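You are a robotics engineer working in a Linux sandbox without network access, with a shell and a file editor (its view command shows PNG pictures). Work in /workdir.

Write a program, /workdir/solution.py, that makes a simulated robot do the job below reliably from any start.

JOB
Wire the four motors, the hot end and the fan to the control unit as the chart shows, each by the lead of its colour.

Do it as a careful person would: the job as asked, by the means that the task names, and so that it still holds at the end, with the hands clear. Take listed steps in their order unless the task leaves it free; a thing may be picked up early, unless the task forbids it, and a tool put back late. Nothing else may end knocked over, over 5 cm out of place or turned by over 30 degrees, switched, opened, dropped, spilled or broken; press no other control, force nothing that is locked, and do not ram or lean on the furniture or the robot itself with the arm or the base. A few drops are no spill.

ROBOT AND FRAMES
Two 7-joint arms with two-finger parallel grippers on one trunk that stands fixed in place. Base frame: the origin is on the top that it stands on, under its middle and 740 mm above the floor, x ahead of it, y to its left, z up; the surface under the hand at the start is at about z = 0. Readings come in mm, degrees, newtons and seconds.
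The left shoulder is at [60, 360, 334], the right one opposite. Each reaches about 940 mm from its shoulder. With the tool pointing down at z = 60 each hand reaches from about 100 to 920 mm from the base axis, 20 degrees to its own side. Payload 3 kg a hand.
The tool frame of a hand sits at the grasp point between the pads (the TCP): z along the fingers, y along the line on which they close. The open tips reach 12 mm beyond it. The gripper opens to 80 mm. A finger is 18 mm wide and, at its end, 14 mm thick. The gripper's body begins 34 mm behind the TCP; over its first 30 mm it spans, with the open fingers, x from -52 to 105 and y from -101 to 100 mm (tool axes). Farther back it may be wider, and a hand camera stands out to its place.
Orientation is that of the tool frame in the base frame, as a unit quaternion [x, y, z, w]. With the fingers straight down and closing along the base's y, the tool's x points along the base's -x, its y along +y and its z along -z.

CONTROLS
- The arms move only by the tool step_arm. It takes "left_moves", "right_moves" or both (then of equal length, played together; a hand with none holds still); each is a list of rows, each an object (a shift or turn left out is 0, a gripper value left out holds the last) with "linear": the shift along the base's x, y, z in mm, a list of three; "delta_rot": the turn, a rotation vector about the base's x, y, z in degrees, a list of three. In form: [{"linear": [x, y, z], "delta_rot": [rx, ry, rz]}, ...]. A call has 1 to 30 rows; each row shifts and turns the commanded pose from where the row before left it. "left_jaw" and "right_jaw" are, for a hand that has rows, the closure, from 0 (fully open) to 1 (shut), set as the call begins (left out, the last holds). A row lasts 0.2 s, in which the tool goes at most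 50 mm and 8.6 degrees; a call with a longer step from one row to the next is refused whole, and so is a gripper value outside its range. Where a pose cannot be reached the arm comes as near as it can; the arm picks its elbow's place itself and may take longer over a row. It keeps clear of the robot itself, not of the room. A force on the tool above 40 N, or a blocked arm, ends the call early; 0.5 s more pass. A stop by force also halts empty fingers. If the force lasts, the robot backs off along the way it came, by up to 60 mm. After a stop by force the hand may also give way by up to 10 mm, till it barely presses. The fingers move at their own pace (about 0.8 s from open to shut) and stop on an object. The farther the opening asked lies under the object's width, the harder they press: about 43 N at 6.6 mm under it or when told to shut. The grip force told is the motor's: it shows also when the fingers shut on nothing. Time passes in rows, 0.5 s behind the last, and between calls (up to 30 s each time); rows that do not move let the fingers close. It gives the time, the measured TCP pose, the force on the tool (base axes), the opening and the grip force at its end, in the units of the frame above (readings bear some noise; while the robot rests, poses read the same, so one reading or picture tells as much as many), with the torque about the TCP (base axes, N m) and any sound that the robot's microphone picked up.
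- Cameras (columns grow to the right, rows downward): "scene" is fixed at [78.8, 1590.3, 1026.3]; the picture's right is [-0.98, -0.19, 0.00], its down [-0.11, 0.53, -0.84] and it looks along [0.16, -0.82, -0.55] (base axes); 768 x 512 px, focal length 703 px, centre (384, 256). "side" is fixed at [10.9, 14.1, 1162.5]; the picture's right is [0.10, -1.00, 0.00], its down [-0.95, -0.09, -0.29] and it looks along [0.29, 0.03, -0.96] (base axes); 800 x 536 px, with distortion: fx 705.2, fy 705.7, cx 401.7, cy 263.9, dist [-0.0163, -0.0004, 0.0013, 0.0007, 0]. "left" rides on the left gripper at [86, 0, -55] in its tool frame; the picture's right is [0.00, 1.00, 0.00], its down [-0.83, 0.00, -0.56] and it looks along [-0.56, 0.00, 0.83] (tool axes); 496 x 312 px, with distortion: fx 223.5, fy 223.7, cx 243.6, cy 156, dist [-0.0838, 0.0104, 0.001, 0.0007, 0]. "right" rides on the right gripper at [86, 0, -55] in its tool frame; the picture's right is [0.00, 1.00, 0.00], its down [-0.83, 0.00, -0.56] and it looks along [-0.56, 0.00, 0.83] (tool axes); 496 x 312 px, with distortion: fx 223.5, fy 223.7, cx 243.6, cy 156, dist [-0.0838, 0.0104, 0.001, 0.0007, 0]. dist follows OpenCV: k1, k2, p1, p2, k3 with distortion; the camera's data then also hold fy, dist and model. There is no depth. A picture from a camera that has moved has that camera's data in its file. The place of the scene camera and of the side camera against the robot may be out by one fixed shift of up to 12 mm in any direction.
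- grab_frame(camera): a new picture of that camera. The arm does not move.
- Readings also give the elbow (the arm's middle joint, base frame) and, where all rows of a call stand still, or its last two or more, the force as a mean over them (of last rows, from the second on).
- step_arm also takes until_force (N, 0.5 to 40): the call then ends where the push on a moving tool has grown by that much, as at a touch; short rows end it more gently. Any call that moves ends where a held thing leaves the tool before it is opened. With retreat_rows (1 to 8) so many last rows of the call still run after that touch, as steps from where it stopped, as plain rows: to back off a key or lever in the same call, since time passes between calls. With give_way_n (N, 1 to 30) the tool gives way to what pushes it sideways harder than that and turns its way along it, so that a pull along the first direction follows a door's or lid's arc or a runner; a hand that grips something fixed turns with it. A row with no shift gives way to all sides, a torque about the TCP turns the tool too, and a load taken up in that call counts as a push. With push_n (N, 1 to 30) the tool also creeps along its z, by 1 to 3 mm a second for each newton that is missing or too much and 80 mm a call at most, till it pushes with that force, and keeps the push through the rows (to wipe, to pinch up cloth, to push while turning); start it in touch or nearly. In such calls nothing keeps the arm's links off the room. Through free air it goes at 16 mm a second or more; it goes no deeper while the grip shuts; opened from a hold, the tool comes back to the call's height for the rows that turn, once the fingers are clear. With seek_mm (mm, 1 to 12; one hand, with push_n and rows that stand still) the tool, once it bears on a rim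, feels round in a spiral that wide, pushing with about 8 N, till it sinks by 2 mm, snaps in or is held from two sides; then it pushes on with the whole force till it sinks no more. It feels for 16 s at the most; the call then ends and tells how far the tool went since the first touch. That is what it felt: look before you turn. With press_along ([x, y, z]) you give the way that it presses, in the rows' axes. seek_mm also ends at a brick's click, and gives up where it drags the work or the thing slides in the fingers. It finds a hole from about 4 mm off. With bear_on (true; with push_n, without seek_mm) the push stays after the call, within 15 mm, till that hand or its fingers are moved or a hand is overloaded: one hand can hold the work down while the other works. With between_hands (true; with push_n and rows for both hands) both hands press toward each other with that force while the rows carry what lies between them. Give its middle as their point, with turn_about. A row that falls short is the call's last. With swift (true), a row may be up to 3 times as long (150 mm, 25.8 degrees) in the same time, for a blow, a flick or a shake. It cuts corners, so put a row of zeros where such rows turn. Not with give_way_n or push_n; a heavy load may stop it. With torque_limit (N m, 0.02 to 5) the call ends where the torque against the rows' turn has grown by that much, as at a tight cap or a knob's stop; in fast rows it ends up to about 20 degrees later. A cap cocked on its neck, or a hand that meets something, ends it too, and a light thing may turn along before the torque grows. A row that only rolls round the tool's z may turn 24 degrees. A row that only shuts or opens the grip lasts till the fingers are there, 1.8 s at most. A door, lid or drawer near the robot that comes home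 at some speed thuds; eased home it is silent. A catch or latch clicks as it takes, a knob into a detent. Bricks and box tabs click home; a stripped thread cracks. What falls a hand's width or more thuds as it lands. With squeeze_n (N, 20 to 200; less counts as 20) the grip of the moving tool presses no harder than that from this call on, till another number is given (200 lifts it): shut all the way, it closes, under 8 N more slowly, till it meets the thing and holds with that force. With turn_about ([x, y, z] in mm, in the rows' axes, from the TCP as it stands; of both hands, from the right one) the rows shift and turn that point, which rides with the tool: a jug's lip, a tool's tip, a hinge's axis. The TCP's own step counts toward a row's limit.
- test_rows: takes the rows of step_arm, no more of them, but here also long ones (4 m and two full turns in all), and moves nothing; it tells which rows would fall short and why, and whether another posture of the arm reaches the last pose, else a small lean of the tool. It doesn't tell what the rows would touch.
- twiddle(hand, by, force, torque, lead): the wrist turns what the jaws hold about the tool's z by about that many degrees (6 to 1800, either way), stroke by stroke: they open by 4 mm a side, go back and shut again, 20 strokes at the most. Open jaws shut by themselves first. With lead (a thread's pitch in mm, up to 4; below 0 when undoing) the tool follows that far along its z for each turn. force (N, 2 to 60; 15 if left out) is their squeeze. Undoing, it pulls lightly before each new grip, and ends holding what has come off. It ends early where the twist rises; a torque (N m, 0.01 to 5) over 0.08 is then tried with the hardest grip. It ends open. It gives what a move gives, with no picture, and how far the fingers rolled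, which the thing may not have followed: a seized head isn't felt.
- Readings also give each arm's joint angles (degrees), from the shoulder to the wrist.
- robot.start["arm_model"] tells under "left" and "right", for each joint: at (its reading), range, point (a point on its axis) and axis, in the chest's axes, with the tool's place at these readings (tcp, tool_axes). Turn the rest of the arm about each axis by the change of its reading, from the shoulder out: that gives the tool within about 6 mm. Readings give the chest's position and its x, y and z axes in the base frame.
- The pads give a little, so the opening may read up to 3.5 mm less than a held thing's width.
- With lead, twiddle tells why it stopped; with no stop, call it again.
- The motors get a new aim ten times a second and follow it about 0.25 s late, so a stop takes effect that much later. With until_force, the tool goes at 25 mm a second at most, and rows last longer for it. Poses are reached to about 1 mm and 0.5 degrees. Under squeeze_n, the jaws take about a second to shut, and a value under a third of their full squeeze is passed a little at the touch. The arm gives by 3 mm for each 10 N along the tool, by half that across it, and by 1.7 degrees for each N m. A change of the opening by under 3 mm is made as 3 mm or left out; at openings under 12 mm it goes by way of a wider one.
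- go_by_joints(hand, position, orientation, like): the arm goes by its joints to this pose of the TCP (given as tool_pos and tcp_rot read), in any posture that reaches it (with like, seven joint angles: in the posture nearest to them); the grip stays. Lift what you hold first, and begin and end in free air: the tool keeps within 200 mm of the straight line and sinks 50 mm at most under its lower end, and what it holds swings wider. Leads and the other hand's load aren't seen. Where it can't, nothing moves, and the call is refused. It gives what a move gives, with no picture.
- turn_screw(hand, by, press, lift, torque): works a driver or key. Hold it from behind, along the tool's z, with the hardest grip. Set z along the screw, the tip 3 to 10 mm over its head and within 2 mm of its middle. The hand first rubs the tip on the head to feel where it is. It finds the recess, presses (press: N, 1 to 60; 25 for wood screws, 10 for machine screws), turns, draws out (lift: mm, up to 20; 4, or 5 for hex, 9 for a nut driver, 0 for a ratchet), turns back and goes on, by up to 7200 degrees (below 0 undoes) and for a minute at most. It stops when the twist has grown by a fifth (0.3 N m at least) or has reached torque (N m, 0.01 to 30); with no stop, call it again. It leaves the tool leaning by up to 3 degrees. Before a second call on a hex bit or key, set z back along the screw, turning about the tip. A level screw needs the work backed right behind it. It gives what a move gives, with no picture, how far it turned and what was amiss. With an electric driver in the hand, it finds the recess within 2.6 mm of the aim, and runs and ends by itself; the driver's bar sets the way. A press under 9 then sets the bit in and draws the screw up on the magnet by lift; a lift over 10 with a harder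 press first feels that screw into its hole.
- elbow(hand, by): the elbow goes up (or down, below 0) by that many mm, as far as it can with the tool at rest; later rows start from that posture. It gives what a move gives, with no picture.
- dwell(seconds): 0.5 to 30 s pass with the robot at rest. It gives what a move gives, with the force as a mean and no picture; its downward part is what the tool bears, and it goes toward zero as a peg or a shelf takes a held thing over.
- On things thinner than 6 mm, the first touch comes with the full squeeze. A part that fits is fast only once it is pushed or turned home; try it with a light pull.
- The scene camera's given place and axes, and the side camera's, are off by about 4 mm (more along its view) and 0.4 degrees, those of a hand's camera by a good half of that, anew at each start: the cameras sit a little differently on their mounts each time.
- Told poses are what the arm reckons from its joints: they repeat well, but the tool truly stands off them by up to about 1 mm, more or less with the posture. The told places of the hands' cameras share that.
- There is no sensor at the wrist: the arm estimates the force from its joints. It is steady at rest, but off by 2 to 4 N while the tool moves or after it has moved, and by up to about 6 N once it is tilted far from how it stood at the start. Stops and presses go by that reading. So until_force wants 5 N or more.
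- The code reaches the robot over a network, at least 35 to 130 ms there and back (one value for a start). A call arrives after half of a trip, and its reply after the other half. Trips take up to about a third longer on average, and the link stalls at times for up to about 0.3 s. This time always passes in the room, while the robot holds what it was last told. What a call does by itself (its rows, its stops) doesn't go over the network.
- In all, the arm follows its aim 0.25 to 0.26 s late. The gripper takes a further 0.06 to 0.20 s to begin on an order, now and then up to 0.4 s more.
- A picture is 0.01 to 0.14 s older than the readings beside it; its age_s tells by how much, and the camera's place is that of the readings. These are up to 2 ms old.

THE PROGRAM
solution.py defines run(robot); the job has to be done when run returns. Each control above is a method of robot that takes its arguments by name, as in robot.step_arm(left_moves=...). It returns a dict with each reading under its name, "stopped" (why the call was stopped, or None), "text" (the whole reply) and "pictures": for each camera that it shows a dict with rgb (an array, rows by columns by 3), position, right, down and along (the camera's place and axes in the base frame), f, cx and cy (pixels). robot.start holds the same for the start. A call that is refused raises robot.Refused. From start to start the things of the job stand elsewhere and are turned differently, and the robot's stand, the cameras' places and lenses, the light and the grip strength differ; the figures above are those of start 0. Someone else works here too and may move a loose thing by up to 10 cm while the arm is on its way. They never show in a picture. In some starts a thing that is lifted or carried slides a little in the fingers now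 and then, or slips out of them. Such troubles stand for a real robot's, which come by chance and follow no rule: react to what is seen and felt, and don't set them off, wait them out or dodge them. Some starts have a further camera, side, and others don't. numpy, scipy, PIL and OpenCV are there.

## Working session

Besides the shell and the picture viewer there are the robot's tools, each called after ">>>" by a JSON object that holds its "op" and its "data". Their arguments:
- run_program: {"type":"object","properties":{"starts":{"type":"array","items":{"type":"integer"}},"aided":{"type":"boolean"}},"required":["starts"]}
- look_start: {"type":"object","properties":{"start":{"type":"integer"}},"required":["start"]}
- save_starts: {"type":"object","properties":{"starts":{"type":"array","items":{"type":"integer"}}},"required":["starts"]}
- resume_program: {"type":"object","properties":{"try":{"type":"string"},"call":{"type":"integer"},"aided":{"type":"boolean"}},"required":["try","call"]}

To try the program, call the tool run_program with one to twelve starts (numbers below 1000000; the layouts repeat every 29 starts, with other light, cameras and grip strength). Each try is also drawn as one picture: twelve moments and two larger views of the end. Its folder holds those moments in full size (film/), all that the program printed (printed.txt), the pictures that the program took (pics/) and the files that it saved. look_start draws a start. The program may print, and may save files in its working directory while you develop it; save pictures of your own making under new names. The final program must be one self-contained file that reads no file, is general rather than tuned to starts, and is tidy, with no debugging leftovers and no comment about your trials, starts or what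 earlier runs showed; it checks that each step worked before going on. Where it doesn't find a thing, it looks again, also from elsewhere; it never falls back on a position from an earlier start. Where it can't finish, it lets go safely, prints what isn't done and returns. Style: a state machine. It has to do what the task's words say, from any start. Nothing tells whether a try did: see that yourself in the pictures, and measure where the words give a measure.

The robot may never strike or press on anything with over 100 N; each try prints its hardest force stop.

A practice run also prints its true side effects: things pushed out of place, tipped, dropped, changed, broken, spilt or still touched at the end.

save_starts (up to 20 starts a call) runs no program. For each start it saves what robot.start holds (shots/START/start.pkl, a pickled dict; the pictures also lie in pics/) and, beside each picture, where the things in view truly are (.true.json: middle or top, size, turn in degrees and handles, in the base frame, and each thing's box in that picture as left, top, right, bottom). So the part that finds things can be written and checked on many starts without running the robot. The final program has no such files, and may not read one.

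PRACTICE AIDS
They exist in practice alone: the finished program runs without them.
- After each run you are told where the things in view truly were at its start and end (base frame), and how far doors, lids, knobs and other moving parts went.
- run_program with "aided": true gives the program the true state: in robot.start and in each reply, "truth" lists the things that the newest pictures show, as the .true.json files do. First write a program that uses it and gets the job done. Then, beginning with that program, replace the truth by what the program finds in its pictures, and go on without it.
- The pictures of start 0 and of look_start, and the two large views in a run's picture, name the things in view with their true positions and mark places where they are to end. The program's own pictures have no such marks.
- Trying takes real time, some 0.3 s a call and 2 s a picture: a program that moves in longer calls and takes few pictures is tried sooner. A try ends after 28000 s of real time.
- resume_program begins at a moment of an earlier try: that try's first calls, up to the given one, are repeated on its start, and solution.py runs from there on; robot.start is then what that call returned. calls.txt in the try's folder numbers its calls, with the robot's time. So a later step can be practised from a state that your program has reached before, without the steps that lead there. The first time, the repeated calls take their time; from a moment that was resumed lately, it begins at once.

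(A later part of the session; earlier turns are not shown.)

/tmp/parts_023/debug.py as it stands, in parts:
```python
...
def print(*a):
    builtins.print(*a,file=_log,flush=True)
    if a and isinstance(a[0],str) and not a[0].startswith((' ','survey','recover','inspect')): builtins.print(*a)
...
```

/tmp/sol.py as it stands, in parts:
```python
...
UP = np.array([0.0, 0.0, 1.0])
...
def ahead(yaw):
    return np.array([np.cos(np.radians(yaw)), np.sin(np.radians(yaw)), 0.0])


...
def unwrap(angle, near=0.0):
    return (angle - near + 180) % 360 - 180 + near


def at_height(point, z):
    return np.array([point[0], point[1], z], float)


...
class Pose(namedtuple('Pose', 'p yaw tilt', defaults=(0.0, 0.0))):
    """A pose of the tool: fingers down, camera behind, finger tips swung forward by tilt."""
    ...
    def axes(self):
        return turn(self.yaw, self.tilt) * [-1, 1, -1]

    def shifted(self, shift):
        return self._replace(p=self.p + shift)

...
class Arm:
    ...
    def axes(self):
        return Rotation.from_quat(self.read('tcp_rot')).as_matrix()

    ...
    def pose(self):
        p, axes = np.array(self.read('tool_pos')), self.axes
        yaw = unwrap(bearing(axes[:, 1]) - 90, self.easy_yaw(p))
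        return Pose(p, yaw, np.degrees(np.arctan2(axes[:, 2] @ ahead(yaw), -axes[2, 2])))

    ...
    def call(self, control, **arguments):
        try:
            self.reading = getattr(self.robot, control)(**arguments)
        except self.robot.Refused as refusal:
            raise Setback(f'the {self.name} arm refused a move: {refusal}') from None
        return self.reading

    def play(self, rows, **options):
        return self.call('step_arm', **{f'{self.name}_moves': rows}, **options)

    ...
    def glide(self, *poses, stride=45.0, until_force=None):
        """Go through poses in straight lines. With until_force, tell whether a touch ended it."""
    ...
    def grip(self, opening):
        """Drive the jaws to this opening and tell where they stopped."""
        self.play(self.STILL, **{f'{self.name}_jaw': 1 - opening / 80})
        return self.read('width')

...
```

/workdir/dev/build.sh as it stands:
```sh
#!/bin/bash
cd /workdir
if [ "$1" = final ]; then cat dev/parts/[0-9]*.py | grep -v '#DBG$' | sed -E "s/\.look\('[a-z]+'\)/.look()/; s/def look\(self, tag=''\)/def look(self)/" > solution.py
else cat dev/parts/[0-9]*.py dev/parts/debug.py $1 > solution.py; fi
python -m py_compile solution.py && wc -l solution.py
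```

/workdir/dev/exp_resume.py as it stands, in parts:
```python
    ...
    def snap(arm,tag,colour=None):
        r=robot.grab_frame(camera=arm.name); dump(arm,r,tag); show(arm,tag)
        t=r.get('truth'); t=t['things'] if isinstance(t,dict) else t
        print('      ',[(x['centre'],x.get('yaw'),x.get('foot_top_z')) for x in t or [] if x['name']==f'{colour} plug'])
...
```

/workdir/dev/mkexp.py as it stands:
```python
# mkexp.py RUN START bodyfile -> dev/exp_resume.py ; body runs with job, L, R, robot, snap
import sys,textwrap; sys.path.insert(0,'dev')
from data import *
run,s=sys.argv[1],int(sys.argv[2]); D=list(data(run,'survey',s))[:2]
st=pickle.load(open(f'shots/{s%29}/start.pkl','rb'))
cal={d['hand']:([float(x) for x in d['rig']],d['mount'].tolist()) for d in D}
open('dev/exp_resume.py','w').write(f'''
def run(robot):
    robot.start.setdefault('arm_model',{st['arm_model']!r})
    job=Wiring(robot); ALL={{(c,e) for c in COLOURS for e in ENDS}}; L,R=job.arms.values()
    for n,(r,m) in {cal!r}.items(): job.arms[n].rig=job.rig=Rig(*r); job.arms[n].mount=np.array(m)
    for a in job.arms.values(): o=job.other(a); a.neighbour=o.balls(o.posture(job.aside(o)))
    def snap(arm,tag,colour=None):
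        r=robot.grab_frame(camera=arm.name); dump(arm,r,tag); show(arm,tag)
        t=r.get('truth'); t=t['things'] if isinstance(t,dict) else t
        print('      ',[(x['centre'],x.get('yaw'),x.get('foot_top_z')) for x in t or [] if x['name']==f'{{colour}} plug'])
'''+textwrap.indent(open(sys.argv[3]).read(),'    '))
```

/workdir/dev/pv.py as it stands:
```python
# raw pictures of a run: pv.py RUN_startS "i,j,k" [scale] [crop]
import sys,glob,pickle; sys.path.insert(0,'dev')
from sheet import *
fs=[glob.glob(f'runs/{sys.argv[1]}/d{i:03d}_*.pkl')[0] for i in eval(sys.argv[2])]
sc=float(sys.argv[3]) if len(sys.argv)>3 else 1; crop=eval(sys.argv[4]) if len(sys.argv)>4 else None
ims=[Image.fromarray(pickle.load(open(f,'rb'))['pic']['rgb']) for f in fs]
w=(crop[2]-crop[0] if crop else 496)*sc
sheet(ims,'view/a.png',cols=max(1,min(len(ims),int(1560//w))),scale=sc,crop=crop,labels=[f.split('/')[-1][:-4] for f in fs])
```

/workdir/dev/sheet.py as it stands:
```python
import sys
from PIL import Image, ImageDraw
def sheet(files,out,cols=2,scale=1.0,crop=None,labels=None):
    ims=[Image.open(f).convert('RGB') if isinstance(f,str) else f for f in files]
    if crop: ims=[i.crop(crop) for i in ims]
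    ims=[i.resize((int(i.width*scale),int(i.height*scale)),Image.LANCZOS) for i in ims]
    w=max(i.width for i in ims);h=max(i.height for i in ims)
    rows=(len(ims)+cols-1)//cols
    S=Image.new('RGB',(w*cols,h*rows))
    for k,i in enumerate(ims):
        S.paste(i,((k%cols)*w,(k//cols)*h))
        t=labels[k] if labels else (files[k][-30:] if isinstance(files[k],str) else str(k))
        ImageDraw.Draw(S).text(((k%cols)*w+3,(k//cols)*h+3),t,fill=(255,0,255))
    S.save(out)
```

View /workdir/view/a.png

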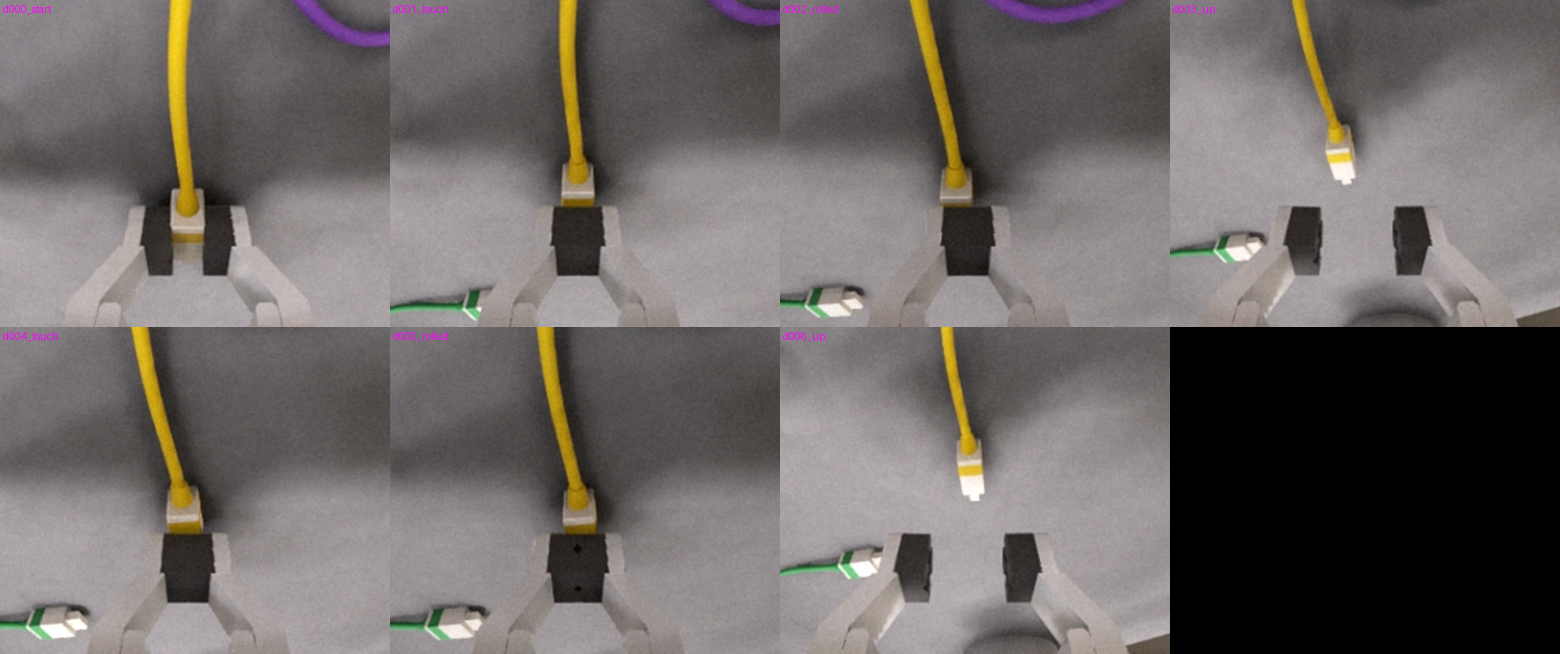

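```bash
cd /workdir && cat > /tmp/b.py <<'E'
a=R; c='yellow'
def where(tag):
    t=robot.grab_frame(camera='right')['truth']; t=t['things'] if isinstance(t,dict) else t
    x=min([x for x in t if x['name']=='yellow plug'],key=lambda x:x['centre'][0]); print('  ',tag,x['centre'],x['yaw'],x['tilt'],x['foot_top_z']); return x
p0=a.pose
a.grip(30)
for side in (1,-1,1):
    lat=side*ahead(p0.yaw+90)
    top=Pose(at_height(p0.p+2*ahead(p0.yaw)+(2-15)*lat,38),p0.yaw)
    a.glide(a.pose._replace(p=at_height(a.pose.p,38)),top)
    a.glide(top.shifted(-14*UP),stride=1.5,until_force=5); snap(a,'touch',c)
    q=a.pose._replace(p=at_height(top.p,27))
    a.glide(*[q.shifted(16*np.sin(t)*lat-16*(1-np.cos(t))*UP) for t in np.radians(np.arange(0,71,10))],until_force=15); snap(a,'rolled',c)
    a.glide(a.pose.shifted(5*lat),a.pose.shifted(5*lat+40*UP)); a.call('dwell',seconds=1); snap(a,'up',c)
    x=where('up')
    if x['foot_top_z'][1]-x['foot_top_z'][0]<15: break
    p0=Pose(np.array(x['centre']),x['yaw'] if abs(unwrap(x['yaw']-p0.yaw))<30 else p0.yaw)
E
python dev/mkexp.py 024 23 /tmp/b.py && dev/build.sh dev/exp_resume.py
```

```text
1433 solution.py
```

>>> {"op": "resume_program", "data": {"try": "024_start23", "call": 292, "aided": true}}

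```text
start 23: the program ran to its end; ended at 538 s after 28 calls; force stops 0; side effects: none; picture: runs/027_start23/film.png
truly, at the start (base frame, mm): red lead middle [341.0, 72.0, 3.0]; red plug middle [401.0, -101.0, 6.0], turned -161.0 degrees; red plug middle [281.0, 245.0, 6.0], turned 19.0 degrees; green lead middle [243.0, 197.0, 3.0]; green plug middle [207.0, 16.0, 6.0], turned 163.0 degrees; green plug middle [313.0, 367.0, 6.0], turned -17.0 degrees; blue lead middle [452.0, 175.0, 3.0]; blue plug middle [428.0, -6.0, 6.0], turned 173.0 degrees; blue plug middle [475.0, 357.0, 6.0], turned -7.0 degrees; yellow lead middle [292.0, -188.0, 4.0]; yellow plug middle [248.0, -365.0, 6.0], turned 167.0 degrees; yellow plug middle [333.0, -10.0, 6.0], turned -12.0 degrees; orange lead middle [293.0, -224.0, 3.0]; orange plug middle [321.0, -405.0, 6.0], turned -171.0 degrees; orange plug middle [263.0, -44.0, 6.0], turned 9.0 degrees; purple lead middle [356.0, -290.0, 3.0]
truly, at the end (base frame, mm): red lead middle [371.0, 23.0, 40.0]; red plug middle [454.0, 20.0, 36.0], turned -91.0 degrees; red plug middle [454.0, 90.0, 36.0], turned -91.0 degrees; green lead middle [243.0, 197.0, 3.0]; green plug middle [207.0, 16.0, 6.0], turned 163.0 degrees; green plug middle [313.0, 367.0, 6.0], turned -17.0 degrees; blue lead middle [342.0, 26.0, 3.0]; blue plug middle [455.0, -115.0, 6.0], turned -150.0 degrees; blue plug middle [235.0, 171.0, 6.0], turned 20.0 degrees; yellow lead middle [360.0, -195.0, 22.0]; yellow plug middle [250.0, -75.0, 10.0], turned 145.0 degrees; yellow plug middle [454.0, -290.0, 36.0], turned -90.0 degrees; orange lead middle [386.0, -238.0, 23.0]; orange plug middle [454.0, -108.0, 36.0], turned -88.0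 degrees; orange plug middle [454.0, -370.0, 36.0], turned -90.0 degrees; purple lead middle [358.0, -173.0, 17.0]
```

```bash
cd /workdir && cat runs/027_start23/log.txt | sed 's/, (\[454.*//' | cut -c1-200; python dev/pv.py 027_start23 "range($(ls runs/027_start23/*.pkl | wc -l))" 1.3 "(150,100,350,312)"
```

```text
    touch [271.7 -70.   28.4] 149.3 -0.0 F [0.6, -2.1, 1.2] w 30.1 stopped in row 9 (right hand): the force on the to 
       [([265.0, -80.0, 8.0], -142.0, [0.0, 16.0])
    rolled [264.4 -83.2  16.4] 149.3 0.0 F [0.5, -1.2, 0.8] w 30.1  
       [([260.0, -77.0, 11.0], -155.0, [-1.0, 24.0])
    up [261.3 -87.1  56.7] 149.3 -0.0 F [-0.4, -0.4, -0.7] w 30.1  
       [([260.0, -77.0, 10.0], 147.0, [-1.0, 22.0])
   up [260.0, -77.0, 10.0] 147.0 80 [-1.0, 22.0]
    touch [252.2 -86.5  28.8] 147.0 0.0 F [-0.7, -0.8, 0.6] w 30.1 stopped in row 9 (right hand): the force on the to 
       [([260.0, -76.0, 8.0], 146.0, [0.0, 16.0])
    rolled [258.5 -74.5  16.3] 147.0 -0.0 F [-1.0, -1.8, 0.1] w 30.1  
       [([258.0, -75.0, 11.0], 66.0, [-1.0, 23.0])
    up [261.4 -70.9  56. ] 147.0 0.0 F [-0.1, -0.2, -0.8] w 30.1  
       [([253.0, -78.0, 10.0], 147.0, [-1.0, 21.0])
   up [253.0, -78.0, 10.0] 147.0 81 [-1.0, 21.0]
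    touch [259.1 -65.4  28.4] 147.0 -0.0 F [0.3, -1.1, 1.1] w 30.1 stopped in row 9 (right hand): the force on the to 
       [([252.0, -77.0, 8.0], -130.0, [0.0, 16.0])
    rolled [249.8 -78.8  16.6] 147.0 0.4 F [-0.6, -0.7, -0.1] w 30.1  
       [([251.0, -73.0, 10.0], 175.0, [-1.0, 21.0])
    up [246.6 -83.   56.8] 146.9 0.0 F [0.4, -0.9, 1.0] w 30.1  
       [([250.0, -75.0, 10.0], 145.0, [-1.0, 20.0])
   up [250.0, -75.0, 10.0] 145.0 82 [-1.0, 20.0]
```

View /workdir/view/a.png

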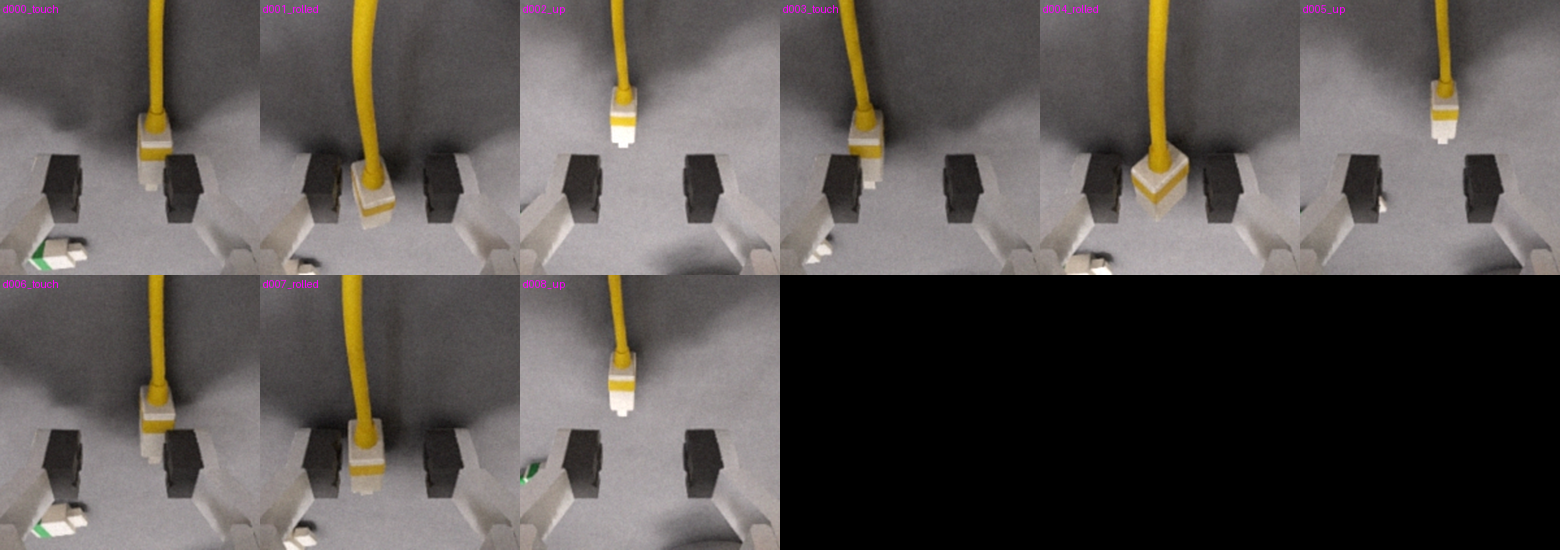

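```bash
cd /workdir && cat > /tmp/b.py <<'E'
a=R; c='yellow'
def where(tag):
    t=robot.grab_frame(camera='right')['truth']; t=t['things'] if isinstance(t,dict) else t
    x=min([x for x in t if x['name']=='yellow plug'],key=lambda x:x['centre'][0]); print('  ',tag,x['centre'],x['yaw'],x['tilt'],x['foot_top_z']); return x
p0=a.pose._replace(tilt=0); rest=Pose(np.array([300,-110,20.]),p0.yaw)
def lay(rest):
    a.glide(rest.shifted(60*UP),rest); a.grip(40); a.call('dwell',seconds=2); a.glide(rest.shifted(35*UP)); snap(a,'laid')
    x=where('laid'); p=np.array(x['centre']); yaw=x['yaw'] if x['tilt']<87 else rest.yaw
    g=Pose(at_height(p-2*ahead(yaw),p[2]+10),unwrap(yaw,rest.yaw)); a.glide(g.shifted(25*UP),g); print('   w',a.grip(0))
for roll in (100,-100):
    a.glide(a.pose.shifted(40*UP),Pose(np.array([340,-150,170.]),p0.yaw))
    ax=ahead(p0.yaw)
    a.play([{'delta_rot':(roll/14*ax).tolist()}]*14); print('   got',Rotation.from_matrix(a.axes@a.pose._replace(yaw=p0.yaw,tilt=0).axes.T).as_rotvec(degrees=True)@ax, a.reading['stopped'])
    a.call('dwell',seconds=4)
    r=Rotation.from_matrix(Pose(0,p0.yaw).axes@a.axes.T).as_rotvec(degrees=True)
    a.play([{'delta_rot':(r/14).tolist()}]*14)
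    lay(rest)
for p,yaw in (([300,-110,20.],70),([330,-90,20.],0)):
    a.glide(a.pose.shifted(60*UP)); lay(Pose(np.array(p),yaw))
E
python dev/mkexp.py 024 23 /tmp/b.py && dev/build.sh dev/exp_resume.py
```

```text
1435 solution.py
```

>>> {"op": "resume_program", "data": {"try": "024_start23", "call": 292, "aided": true}}

```text
start 23: the program ran to its end; ended at 585 s after 42 calls; force stops 0; side effects: rig yellow lead a is still touched; picture: runs/028_start23/film.png
truly, at the start (base frame, mm): red lead middle [341.0, 72.0, 3.0]; red plug middle [401.0, -101.0, 6.0], turned -161.0 degrees; red plug middle [281.0, 245.0, 6.0], turned 19.0 degrees; green lead middle [243.0, 197.0, 3.0]; green plug middle [207.0, 16.0, 6.0], turned 163.0 degrees; green plug middle [313.0, 367.0, 6.0], turned -17.0 degrees; blue lead middle [452.0, 175.0, 3.0]; blue plug middle [428.0, -6.0, 6.0], turned 173.0 degrees; blue plug middle [475.0, 357.0, 6.0], turned -7.0 degrees; yellow lead middle [292.0, -188.0, 4.0]; yellow plug middle [248.0, -365.0, 6.0], turned 167.0 degrees; yellow plug middle [333.0, -10.0, 6.0], turned -12.0 degrees; orange lead middle [293.0, -224.0, 3.0]; orange plug middle [321.0, -405.0, 6.0], turned -171.0 degrees; orange plug middle [263.0, -44.0, 6.0], turned 9.0 degrees; purple lead middle [356.0, -290.0, 3.0]
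truly, at the end (base frame, mm): red lead middle [371.0, 23.0, 40.0]; red plug middle [454.0, 20.0, 36.0], turned -91.0 degrees; red plug middle [454.0, 90.0, 36.0], turned -91.0 degrees; green lead middle [243.0, 197.0, 3.0]; green plug middle [207.0, 16.0, 6.0], turned 163.0 degrees; green plug middle [313.0, 367.0, 6.0], turned -17.0 degrees; blue lead middle [342.0, 26.0, 3.0]; blue plug middle [455.0, -115.0, 6.0], turned -150.0 degrees; blue plug middle [235.0, 171.0, 6.0], turned 20.0 degrees; yellow lead middle [357.0, -183.0, 23.0]; yellow plug middle [251.0, -50.0, 10.0], turned 135.0 degrees; yellow plug middle [454.0, -290.0, 36.0], turned -90.0 degrees; orange lead middle [386.0, -238.0, 21.0]; orange plug middle [454.0, -108.0, 36.0], turned -88.0 degrees; orange plug middle [454.0, -370.0, 36.0], turned -90.0 degrees; purple lead middle [358.0, -173.0, 16.0]
```

```bash
cd /workdir && cat runs/028_start23/log.txt | sed 's/, (\[454.*//' | grep -v '\[\]$' | cut -c1-200; tail -3 runs/028_start23/printed.txt; python dev/pv.py 028_start23 "range($(ls runs/028_start23/*.pkl | wc -l))" 1.2 "(100,0,400,312)"
```

```text
   got 99.93049328152976 None
    laid [ 300.2 -110.4   54.7] 149.4 0.2 F [-0.1, -1.1, -0.3] w 40.1  
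   laid [299.0, -106.0, 11.0] 155.0 74 [-2.0, 24.0]
   w 10.3
   got -45.528778583935996 None
    laid [ 300.2 -110.4   55.8] 149.4 -0.1 F [0.6, -1.8, -0.4] w 40.3  
   laid [298.0, -104.0, 13.0] 151.0 69 [-2.0, 27.0]
   w 10.3
    laid [ 299.8 -109.7   54.8] 70.0 0.2 F [-0.2, -1.6, -0.3] w 40.3  
   laid [265.0, -71.0, 18.0] 148.0 44 [-3.0, 39.0]
   w 0.0
    laid [329.8 -89.7  55.7] -0.0 0.3 F [-0.6, -1.7, -0.2] w 40.0  
   laid [251.0, -49.0, 10.0] 135.0 79 [-2.0, 22.0]
   w 10.3
```

View /workdir/view/a.png

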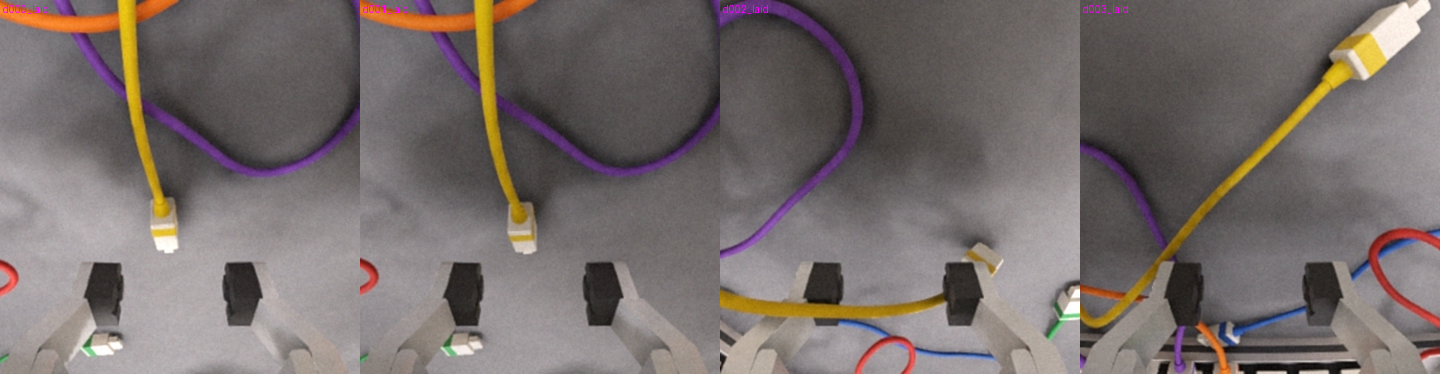

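```bash
cd /workdir && cat > /tmp/b.py <<'E'
a=R; c='yellow'
def where(tag):
    t=robot.grab_frame(camera='right')['truth']; t=t['things'] if isinstance(t,dict) else t
    x=min([x for x in t if x['name']=='yellow plug'],key=lambda x:x['centre'][0]); print('  ',tag,x['centre'],x['yaw'],x['tilt'],x['foot_top_z']); return x
for side in (-1,1,-1):
    p0=a.pose
    lat=side*ahead(p0.yaw+90)
    a.grip(14)
    top=Pose(at_height(p0.p+2*ahead(p0.yaw),37),p0.yaw)
    a.glide(top); a.grip(12); top=top.shifted(-3.5*lat); a.glide(top)
    a.glide(top.shifted(-14*UP),stride=1.5,until_force=5); snap(a,'touch')
    q=top._replace(p=at_height(top.p,11.3))
    a.glide(*[q.shifted(x*lat+z*UP) for x,z in [(0,16),(6,16),(12,13.3),(18,13),(23,11)]],stride=2,until_force=20); snap(a,'rolled'); where('rolled')
    a.call('dwell',seconds=2); a.glide(a.pose.shifted(25*UP)); a.grip(30); a.call('dwell',seconds=1); snap(a,'up')
    x=where('up'); p=np.array(x['centre']); yaw=x['yaw'] if abs(unwrap(x['yaw']-p0.yaw))<25 else p0.yaw
    g=Pose(at_height(p-2*ahead(yaw),p[2]+10),yaw); a.glide(g.shifted(25*UP),g); w=a.grip(0); print('   w',w)
    if w>13: break
E
python dev/mkexp.py 024 23 /tmp/b.py && dev/build.sh dev/exp_resume.py
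```

```text
1433 solution.py
```

>>> {"op": "resume_program", "data": {"try": "024_start23", "call": 292, "aided": true}}

```text
start 23: the program ran to its end; ended at 567 s after 51 calls; force stops 0; side effects: rig yellow lead a is still touched; picture: runs/029_start23/film.png
truly, at the start (base frame, mm): red lead middle [341.0, 72.0, 3.0]; red plug middle [401.0, -101.0, 6.0], turned -161.0 degrees; red plug middle [281.0, 245.0, 6.0], turned 19.0 degrees; green lead middle [243.0, 197.0, 3.0]; green plug middle [207.0, 16.0, 6.0], turned 163.0 degrees; green plug middle [313.0, 367.0, 6.0], turned -17.0 degrees; blue lead middle [452.0, 175.0, 3.0]; blue plug middle [428.0, -6.0, 6.0], turned 173.0 degrees; blue plug middle [475.0, 357.0, 6.0], turned -7.0 degrees; yellow lead middle [292.0, -188.0, 4.0]; yellow plug middle [248.0, -365.0, 6.0], turned 167.0 degrees; yellow plug middle [333.0, -10.0, 6.0], turned -12.0 degrees; orange lead middle [293.0, -224.0, 3.0]; orange plug middle [321.0, -405.0, 6.0], turned -171.0 degrees; orange plug middle [263.0, -44.0, 6.0], turned 9.0 degrees; purple lead middle [356.0, -290.0, 3.0]
truly, at the end (base frame, mm): red lead middle [371.0, 23.0, 40.0]; red plug middle [454.0, 20.0, 36.0], turned -91.0 degrees; red plug middle [454.0, 90.0, 36.0], turned -91.0 degrees; green lead middle [243.0, 197.0, 3.0]; green plug middle [207.0, 16.0, 6.0], turned 163.0 degrees; green plug middle [313.0, 367.0, 6.0], turned -17.0 degrees; blue lead middle [342.0, 26.0, 3.0]; blue plug middle [455.0, -115.0, 6.0], turned -150.0 degrees; blue plug middle [235.0, 171.0, 6.0], turned 20.0 degrees; yellow lead middle [359.0, -193.0, 19.0]; yellow plug middle [252.0, -65.0, 9.0], turned 138.0 degrees; yellow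 plug middle [454.0, -290.0, 36.0], turned -90.0 degrees; orange lead middle [386.0, -238.0, 22.0]; orange plug middle [454.0, -108.0, 36.0], turned -88.0 degrees; orange plug middle [454.0, -370.0, 36.0], turned -90.0 degrees; purple lead middle [358.0, -173.0, 16.0]
```

```bash
cd /workdir && cat runs/029_start23/log.txt | grep -v '\[\]$' | cut -c1-200; python dev/pv.py 029_start23 "range($(ls runs/029_start23/*.pkl | wc -l))" 1.3 "(150,100,350,312)"
```

```text
    touch [264.4 -84.   28.6] 149.5 -0.3 F [-0.4, -0.8, 1.4] w 11.2 stopped in row 9 (right hand): the force on the to 
    rolled [275.1 -65.4  23.5] 149.1 0.0 F [-1.6, -2.8, 3.9] w 11.3  
   rolled [269.0, -70.0, 5.0] 60.0 90 [0.0, 11.0]
    up [275.  -65.2  47.2] 149.1 0.4 F [0.4, -1.5, -0.4] w 30.1  
   up [258.0, -74.0, 10.0] 130.0 81 [-1.0, 21.0]
   w 10.3
    touch [260.8 -72.2  28.4] 129.9 0.1 F [0.6, 0.0, 1.1] w 11.2 stopped in row 9 (right hand): the force on the to 
    rolled [244.4 -87.   23.4] 129.9 -0.0 F [2.8, 0.1, 3.4] w 11.3  
   rolled [243.0, -79.0, 5.0] -134.0 90 [0.0, 11.0]
    up [243.7 -87.2  47.1] 129.9 0.2 F [-0.4, -0.8, -0.9] w 30.2  
   up [249.0, -66.0, 9.0] 139.0 84 [-1.0, 19.0]
   w 10.1
    touch [247.3 -68.9  28.9] 138.9 0.1 F [-1.2, -0.9, 1.1] w 11.2 stopped in row 8 (right hand): the force on the to 
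    rolled [260.6 -52.   23.6] 138.9 -0.1 F [-2.8, -5.9, 8.7] w 11.9  
   rolled [259.0, -56.0, 5.0] 49.0 90 [0.0, 11.0]
    up [261.6 -51.6  46.3] 138.9 -0.1 F [1.1, -0.3, 0.2] w 30.1  
   up [253.0, -65.0, 9.0] 91.0 85 [-1.0, 20.0]
   w 10.1
```

View /workdir/view/a.png

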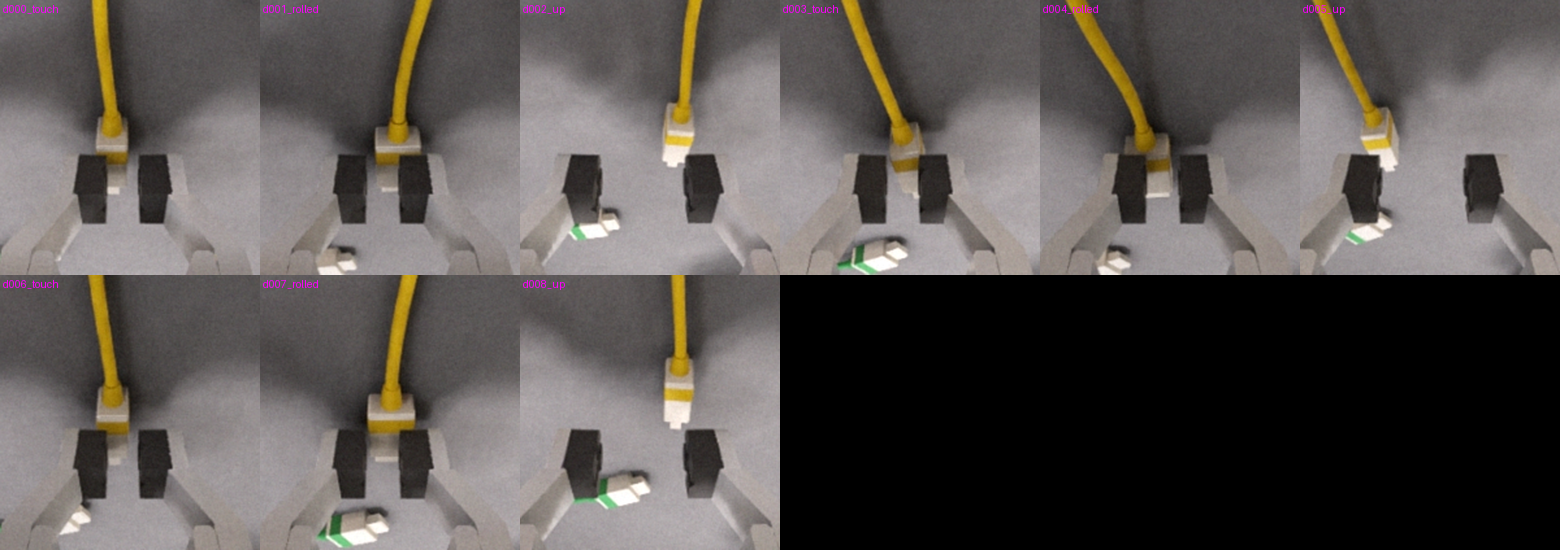

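```bash
cd /workdir && cat > /tmp/b.py <<'E'
a=R; c='yellow'
def where(tag):
    t=robot.grab_frame(camera='right')['truth']; t=t['things'] if isinstance(t,dict) else t
    x=min([x for x in t if x['name']=='yellow plug'],key=lambda x:x['centre'][0]); print('  ',tag,x['centre'],x['yaw'],x['tilt'],x['foot_top_z']); return x
for side,G,lap,run in ((-1,18.5,3,11),(1,18.5,3,11),(-1,18,2,9),(1,19,4,12)):
    p0=a.pose
    lat=side*ahead(p0.yaw+90)
    a.grip(G)
    top=Pose(at_height(p0.p,37),p0.yaw)
    a.glide(top); top=top.shifted((5.5-lap-G/2)*lat); a.glide(top)
    a.glide(top.shifted(-14*UP),stride=1.5,until_force=5); snap(a,'touch')
    q=top._replace(p=at_height(top.p,11.3))
    a.glide(*[q.shifted(x*lat+z*UP) for x,z in [(0,16),(run/2,15.7),(run,13.5),(run+1,4)]],stride=2,until_force=20); snap(a,'rolled'); where('rolled')
    w=a.grip(0); print('   w',w); snap(a,'shut')
    a.grip(30); a.glide(a.pose.shifted(25*UP)); a.call('dwell',seconds=1)
    x=where('up'); p=np.array(x['centre']); yaw=x['yaw'] if abs(unwrap(x['yaw']-p0.yaw))<25 else p0.yaw
    g=Pose(at_height(p-2*ahead(yaw),p[2]+10),yaw); a.glide(g.shifted(25*UP),g); w=a.grip(0); print('   again w',w)
    if w>13: break
E
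python dev/mkexp.py 024 23 /tmp/b.py && dev/build.sh dev/exp_resume.py
```

```text
1434 solution.py
```

>>> {"op": "resume_program", "data": {"try": "024_start23", "call": 292, "aided": true}}

```text
start 23: the program ran to its end; ended at 572 s after 64 calls; force stops 0; side effects: rig yellow lead a is still touched; picture: runs/030_start23/film.png
truly, at the start (base frame, mm): red lead middle [341.0, 72.0, 3.0]; red plug middle [401.0, -101.0, 6.0], turned -161.0 degrees; red plug middle [281.0, 245.0, 6.0], turned 19.0 degrees; green lead middle [243.0, 197.0, 3.0]; green plug middle [207.0, 16.0, 6.0], turned 163.0 degrees; green plug middle [313.0, 367.0, 6.0], turned -17.0 degrees; blue lead middle [452.0, 175.0, 3.0]; blue plug middle [428.0, -6.0, 6.0], turned 173.0 degrees; blue plug middle [475.0, 357.0, 6.0], turned -7.0 degrees; yellow lead middle [292.0, -188.0, 4.0]; yellow plug middle [248.0, -365.0, 6.0], turned 167.0 degrees; yellow plug middle [333.0, -10.0, 6.0], turned -12.0 degrees; orange lead middle [293.0, -224.0, 3.0]; orange plug middle [321.0, -405.0, 6.0], turned -171.0 degrees; orange plug middle [263.0, -44.0, 6.0], turned 9.0 degrees; purple lead middle [356.0, -290.0, 3.0]
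truly, at the end (base frame, mm): red lead middle [371.0, 23.0, 40.0]; red plug middle [454.0, 20.0, 36.0], turned -91.0 degrees; red plug middle [454.0, 90.0, 36.0], turned -91.0 degrees; green lead middle [243.0, 197.0, 3.0]; green plug middle [207.0, 16.0, 6.0], turned 163.0 degrees; green plug middle [313.0, 367.0, 6.0], turned -17.0 degrees; blue lead middle [342.0, 26.0, 3.0]; blue plug middle [455.0, -115.0, 6.0], turned -150.0 degrees; blue plug middle [235.0, 171.0, 6.0], turned 20.0 degrees; yellow lead middle [356.0, -196.0, 21.0]; yellow plug middle [238.0, -84.0, 9.0], turned 150.0 degrees; yellow plug middle [454.0, -290.0, 36.0], turned -90.0 degrees; orange lead middle [386.0, -238.0, 23.0]; orange plug middle [454.0, -108.0, 36.0], turned -88.0 degrees; orange plug middle [454.0, -370.0, 36.0], turned -90.0 degrees; purple lead middle [358.0, -173.0, 17.0]
```

```bash
cd /workdir && cat runs/030_start23/log.txt | grep -v '\[\]$' | cut -c1-200; python dev/pv.py 030_start23 "range($(ls runs/030_start23/*.pkl | wc -l))" 1.3 "(150,130,350,300)"
```

```text
    touch [264.1 -87.5  28.5] 149.4 0.0 F [-0.3, -1.3, 0.5] w 18.2 stopped in row 8 (right hand): the force on the to 
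    rolled [269.1 -78.   14.9] 149.4 0.0 F [-0.2, -1.6, 0.2] w 18.2  
   rolled [261.0, -78.0, 10.0] 134.0 80 [-1.0, 22.0]
   w 10.3
    shut [269.1 -77.9  15. ] 149.4 0.0 F [0.0, -1.4, 0.5] w 10.3  
   up [262.0, -75.0, 10.0] 147.0 80 [-1.0, 21.0]
   again w 10.1
    touch [268.3 -70.4  28.6] 147.4 -0.0 F [-0.3, -0.4, 0.8] w 18.2 stopped in row 9 (right hand): the force on the to 
    rolled [260.6 -80.9  14.8] 147.3 -0.1 F [-0.5, -0.9, 0.0] w 18.2  
   rolled [255.0, -74.0, 10.0] 144.0 82 [-1.0, 21.0]
   w 10.3
    shut [260.7 -80.8  14.9] 147.3 -0.1 F [-0.2, -0.7, 0.6] w 10.3  
   up [253.0, -77.0, 10.0] 148.0 82 [-1.0, 20.0]
   again w 10.1
    touch [251.4 -82.4  28.6] 148.0 -0.2 F [0.0, -1.7, 0.7] w 18.2 stopped in row 8 (right hand): the force on the to 
    rolled [257.  -74.7  15.1] 148.0 0.2 F [0.3, -0.9, -0.2] w 18.2  
   rolled [254.0, -74.0, 7.0] 58.0 89 [0.0, 15.0]
   w 16.6
    shut [257.  -74.7  15.2] 148.0 0.1 F [0.3, -0.8, -0.3] w 16.6  
   up [246.0, -80.0, 10.0] 149.0 82 [-1.0, 20.0]
   again w 10.1
    touch [251.3 -74.5  28.8] 149.0 -0.2 F [0.7, -1.6, 0.1] w 19.1 stopped in row 8 (right hand): the force on the to 
    rolled [244.8 -85.9  15.3] 149.0 0.2 F [0.2, -0.9, 0.0] w 19.1  
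   rolled [241.0, -80.0, 9.0] 146.0 83 [-1.0, 20.0]
   w 10.3
    shut [244.8 -85.8  15.4] 149.0 0.2 F [0.3, -0.9, 0.2] w 10.3  
   up [239.0, -83.0, 9.0] 150.0 84 [-1.0, 19.0]
   again w 10.1
```

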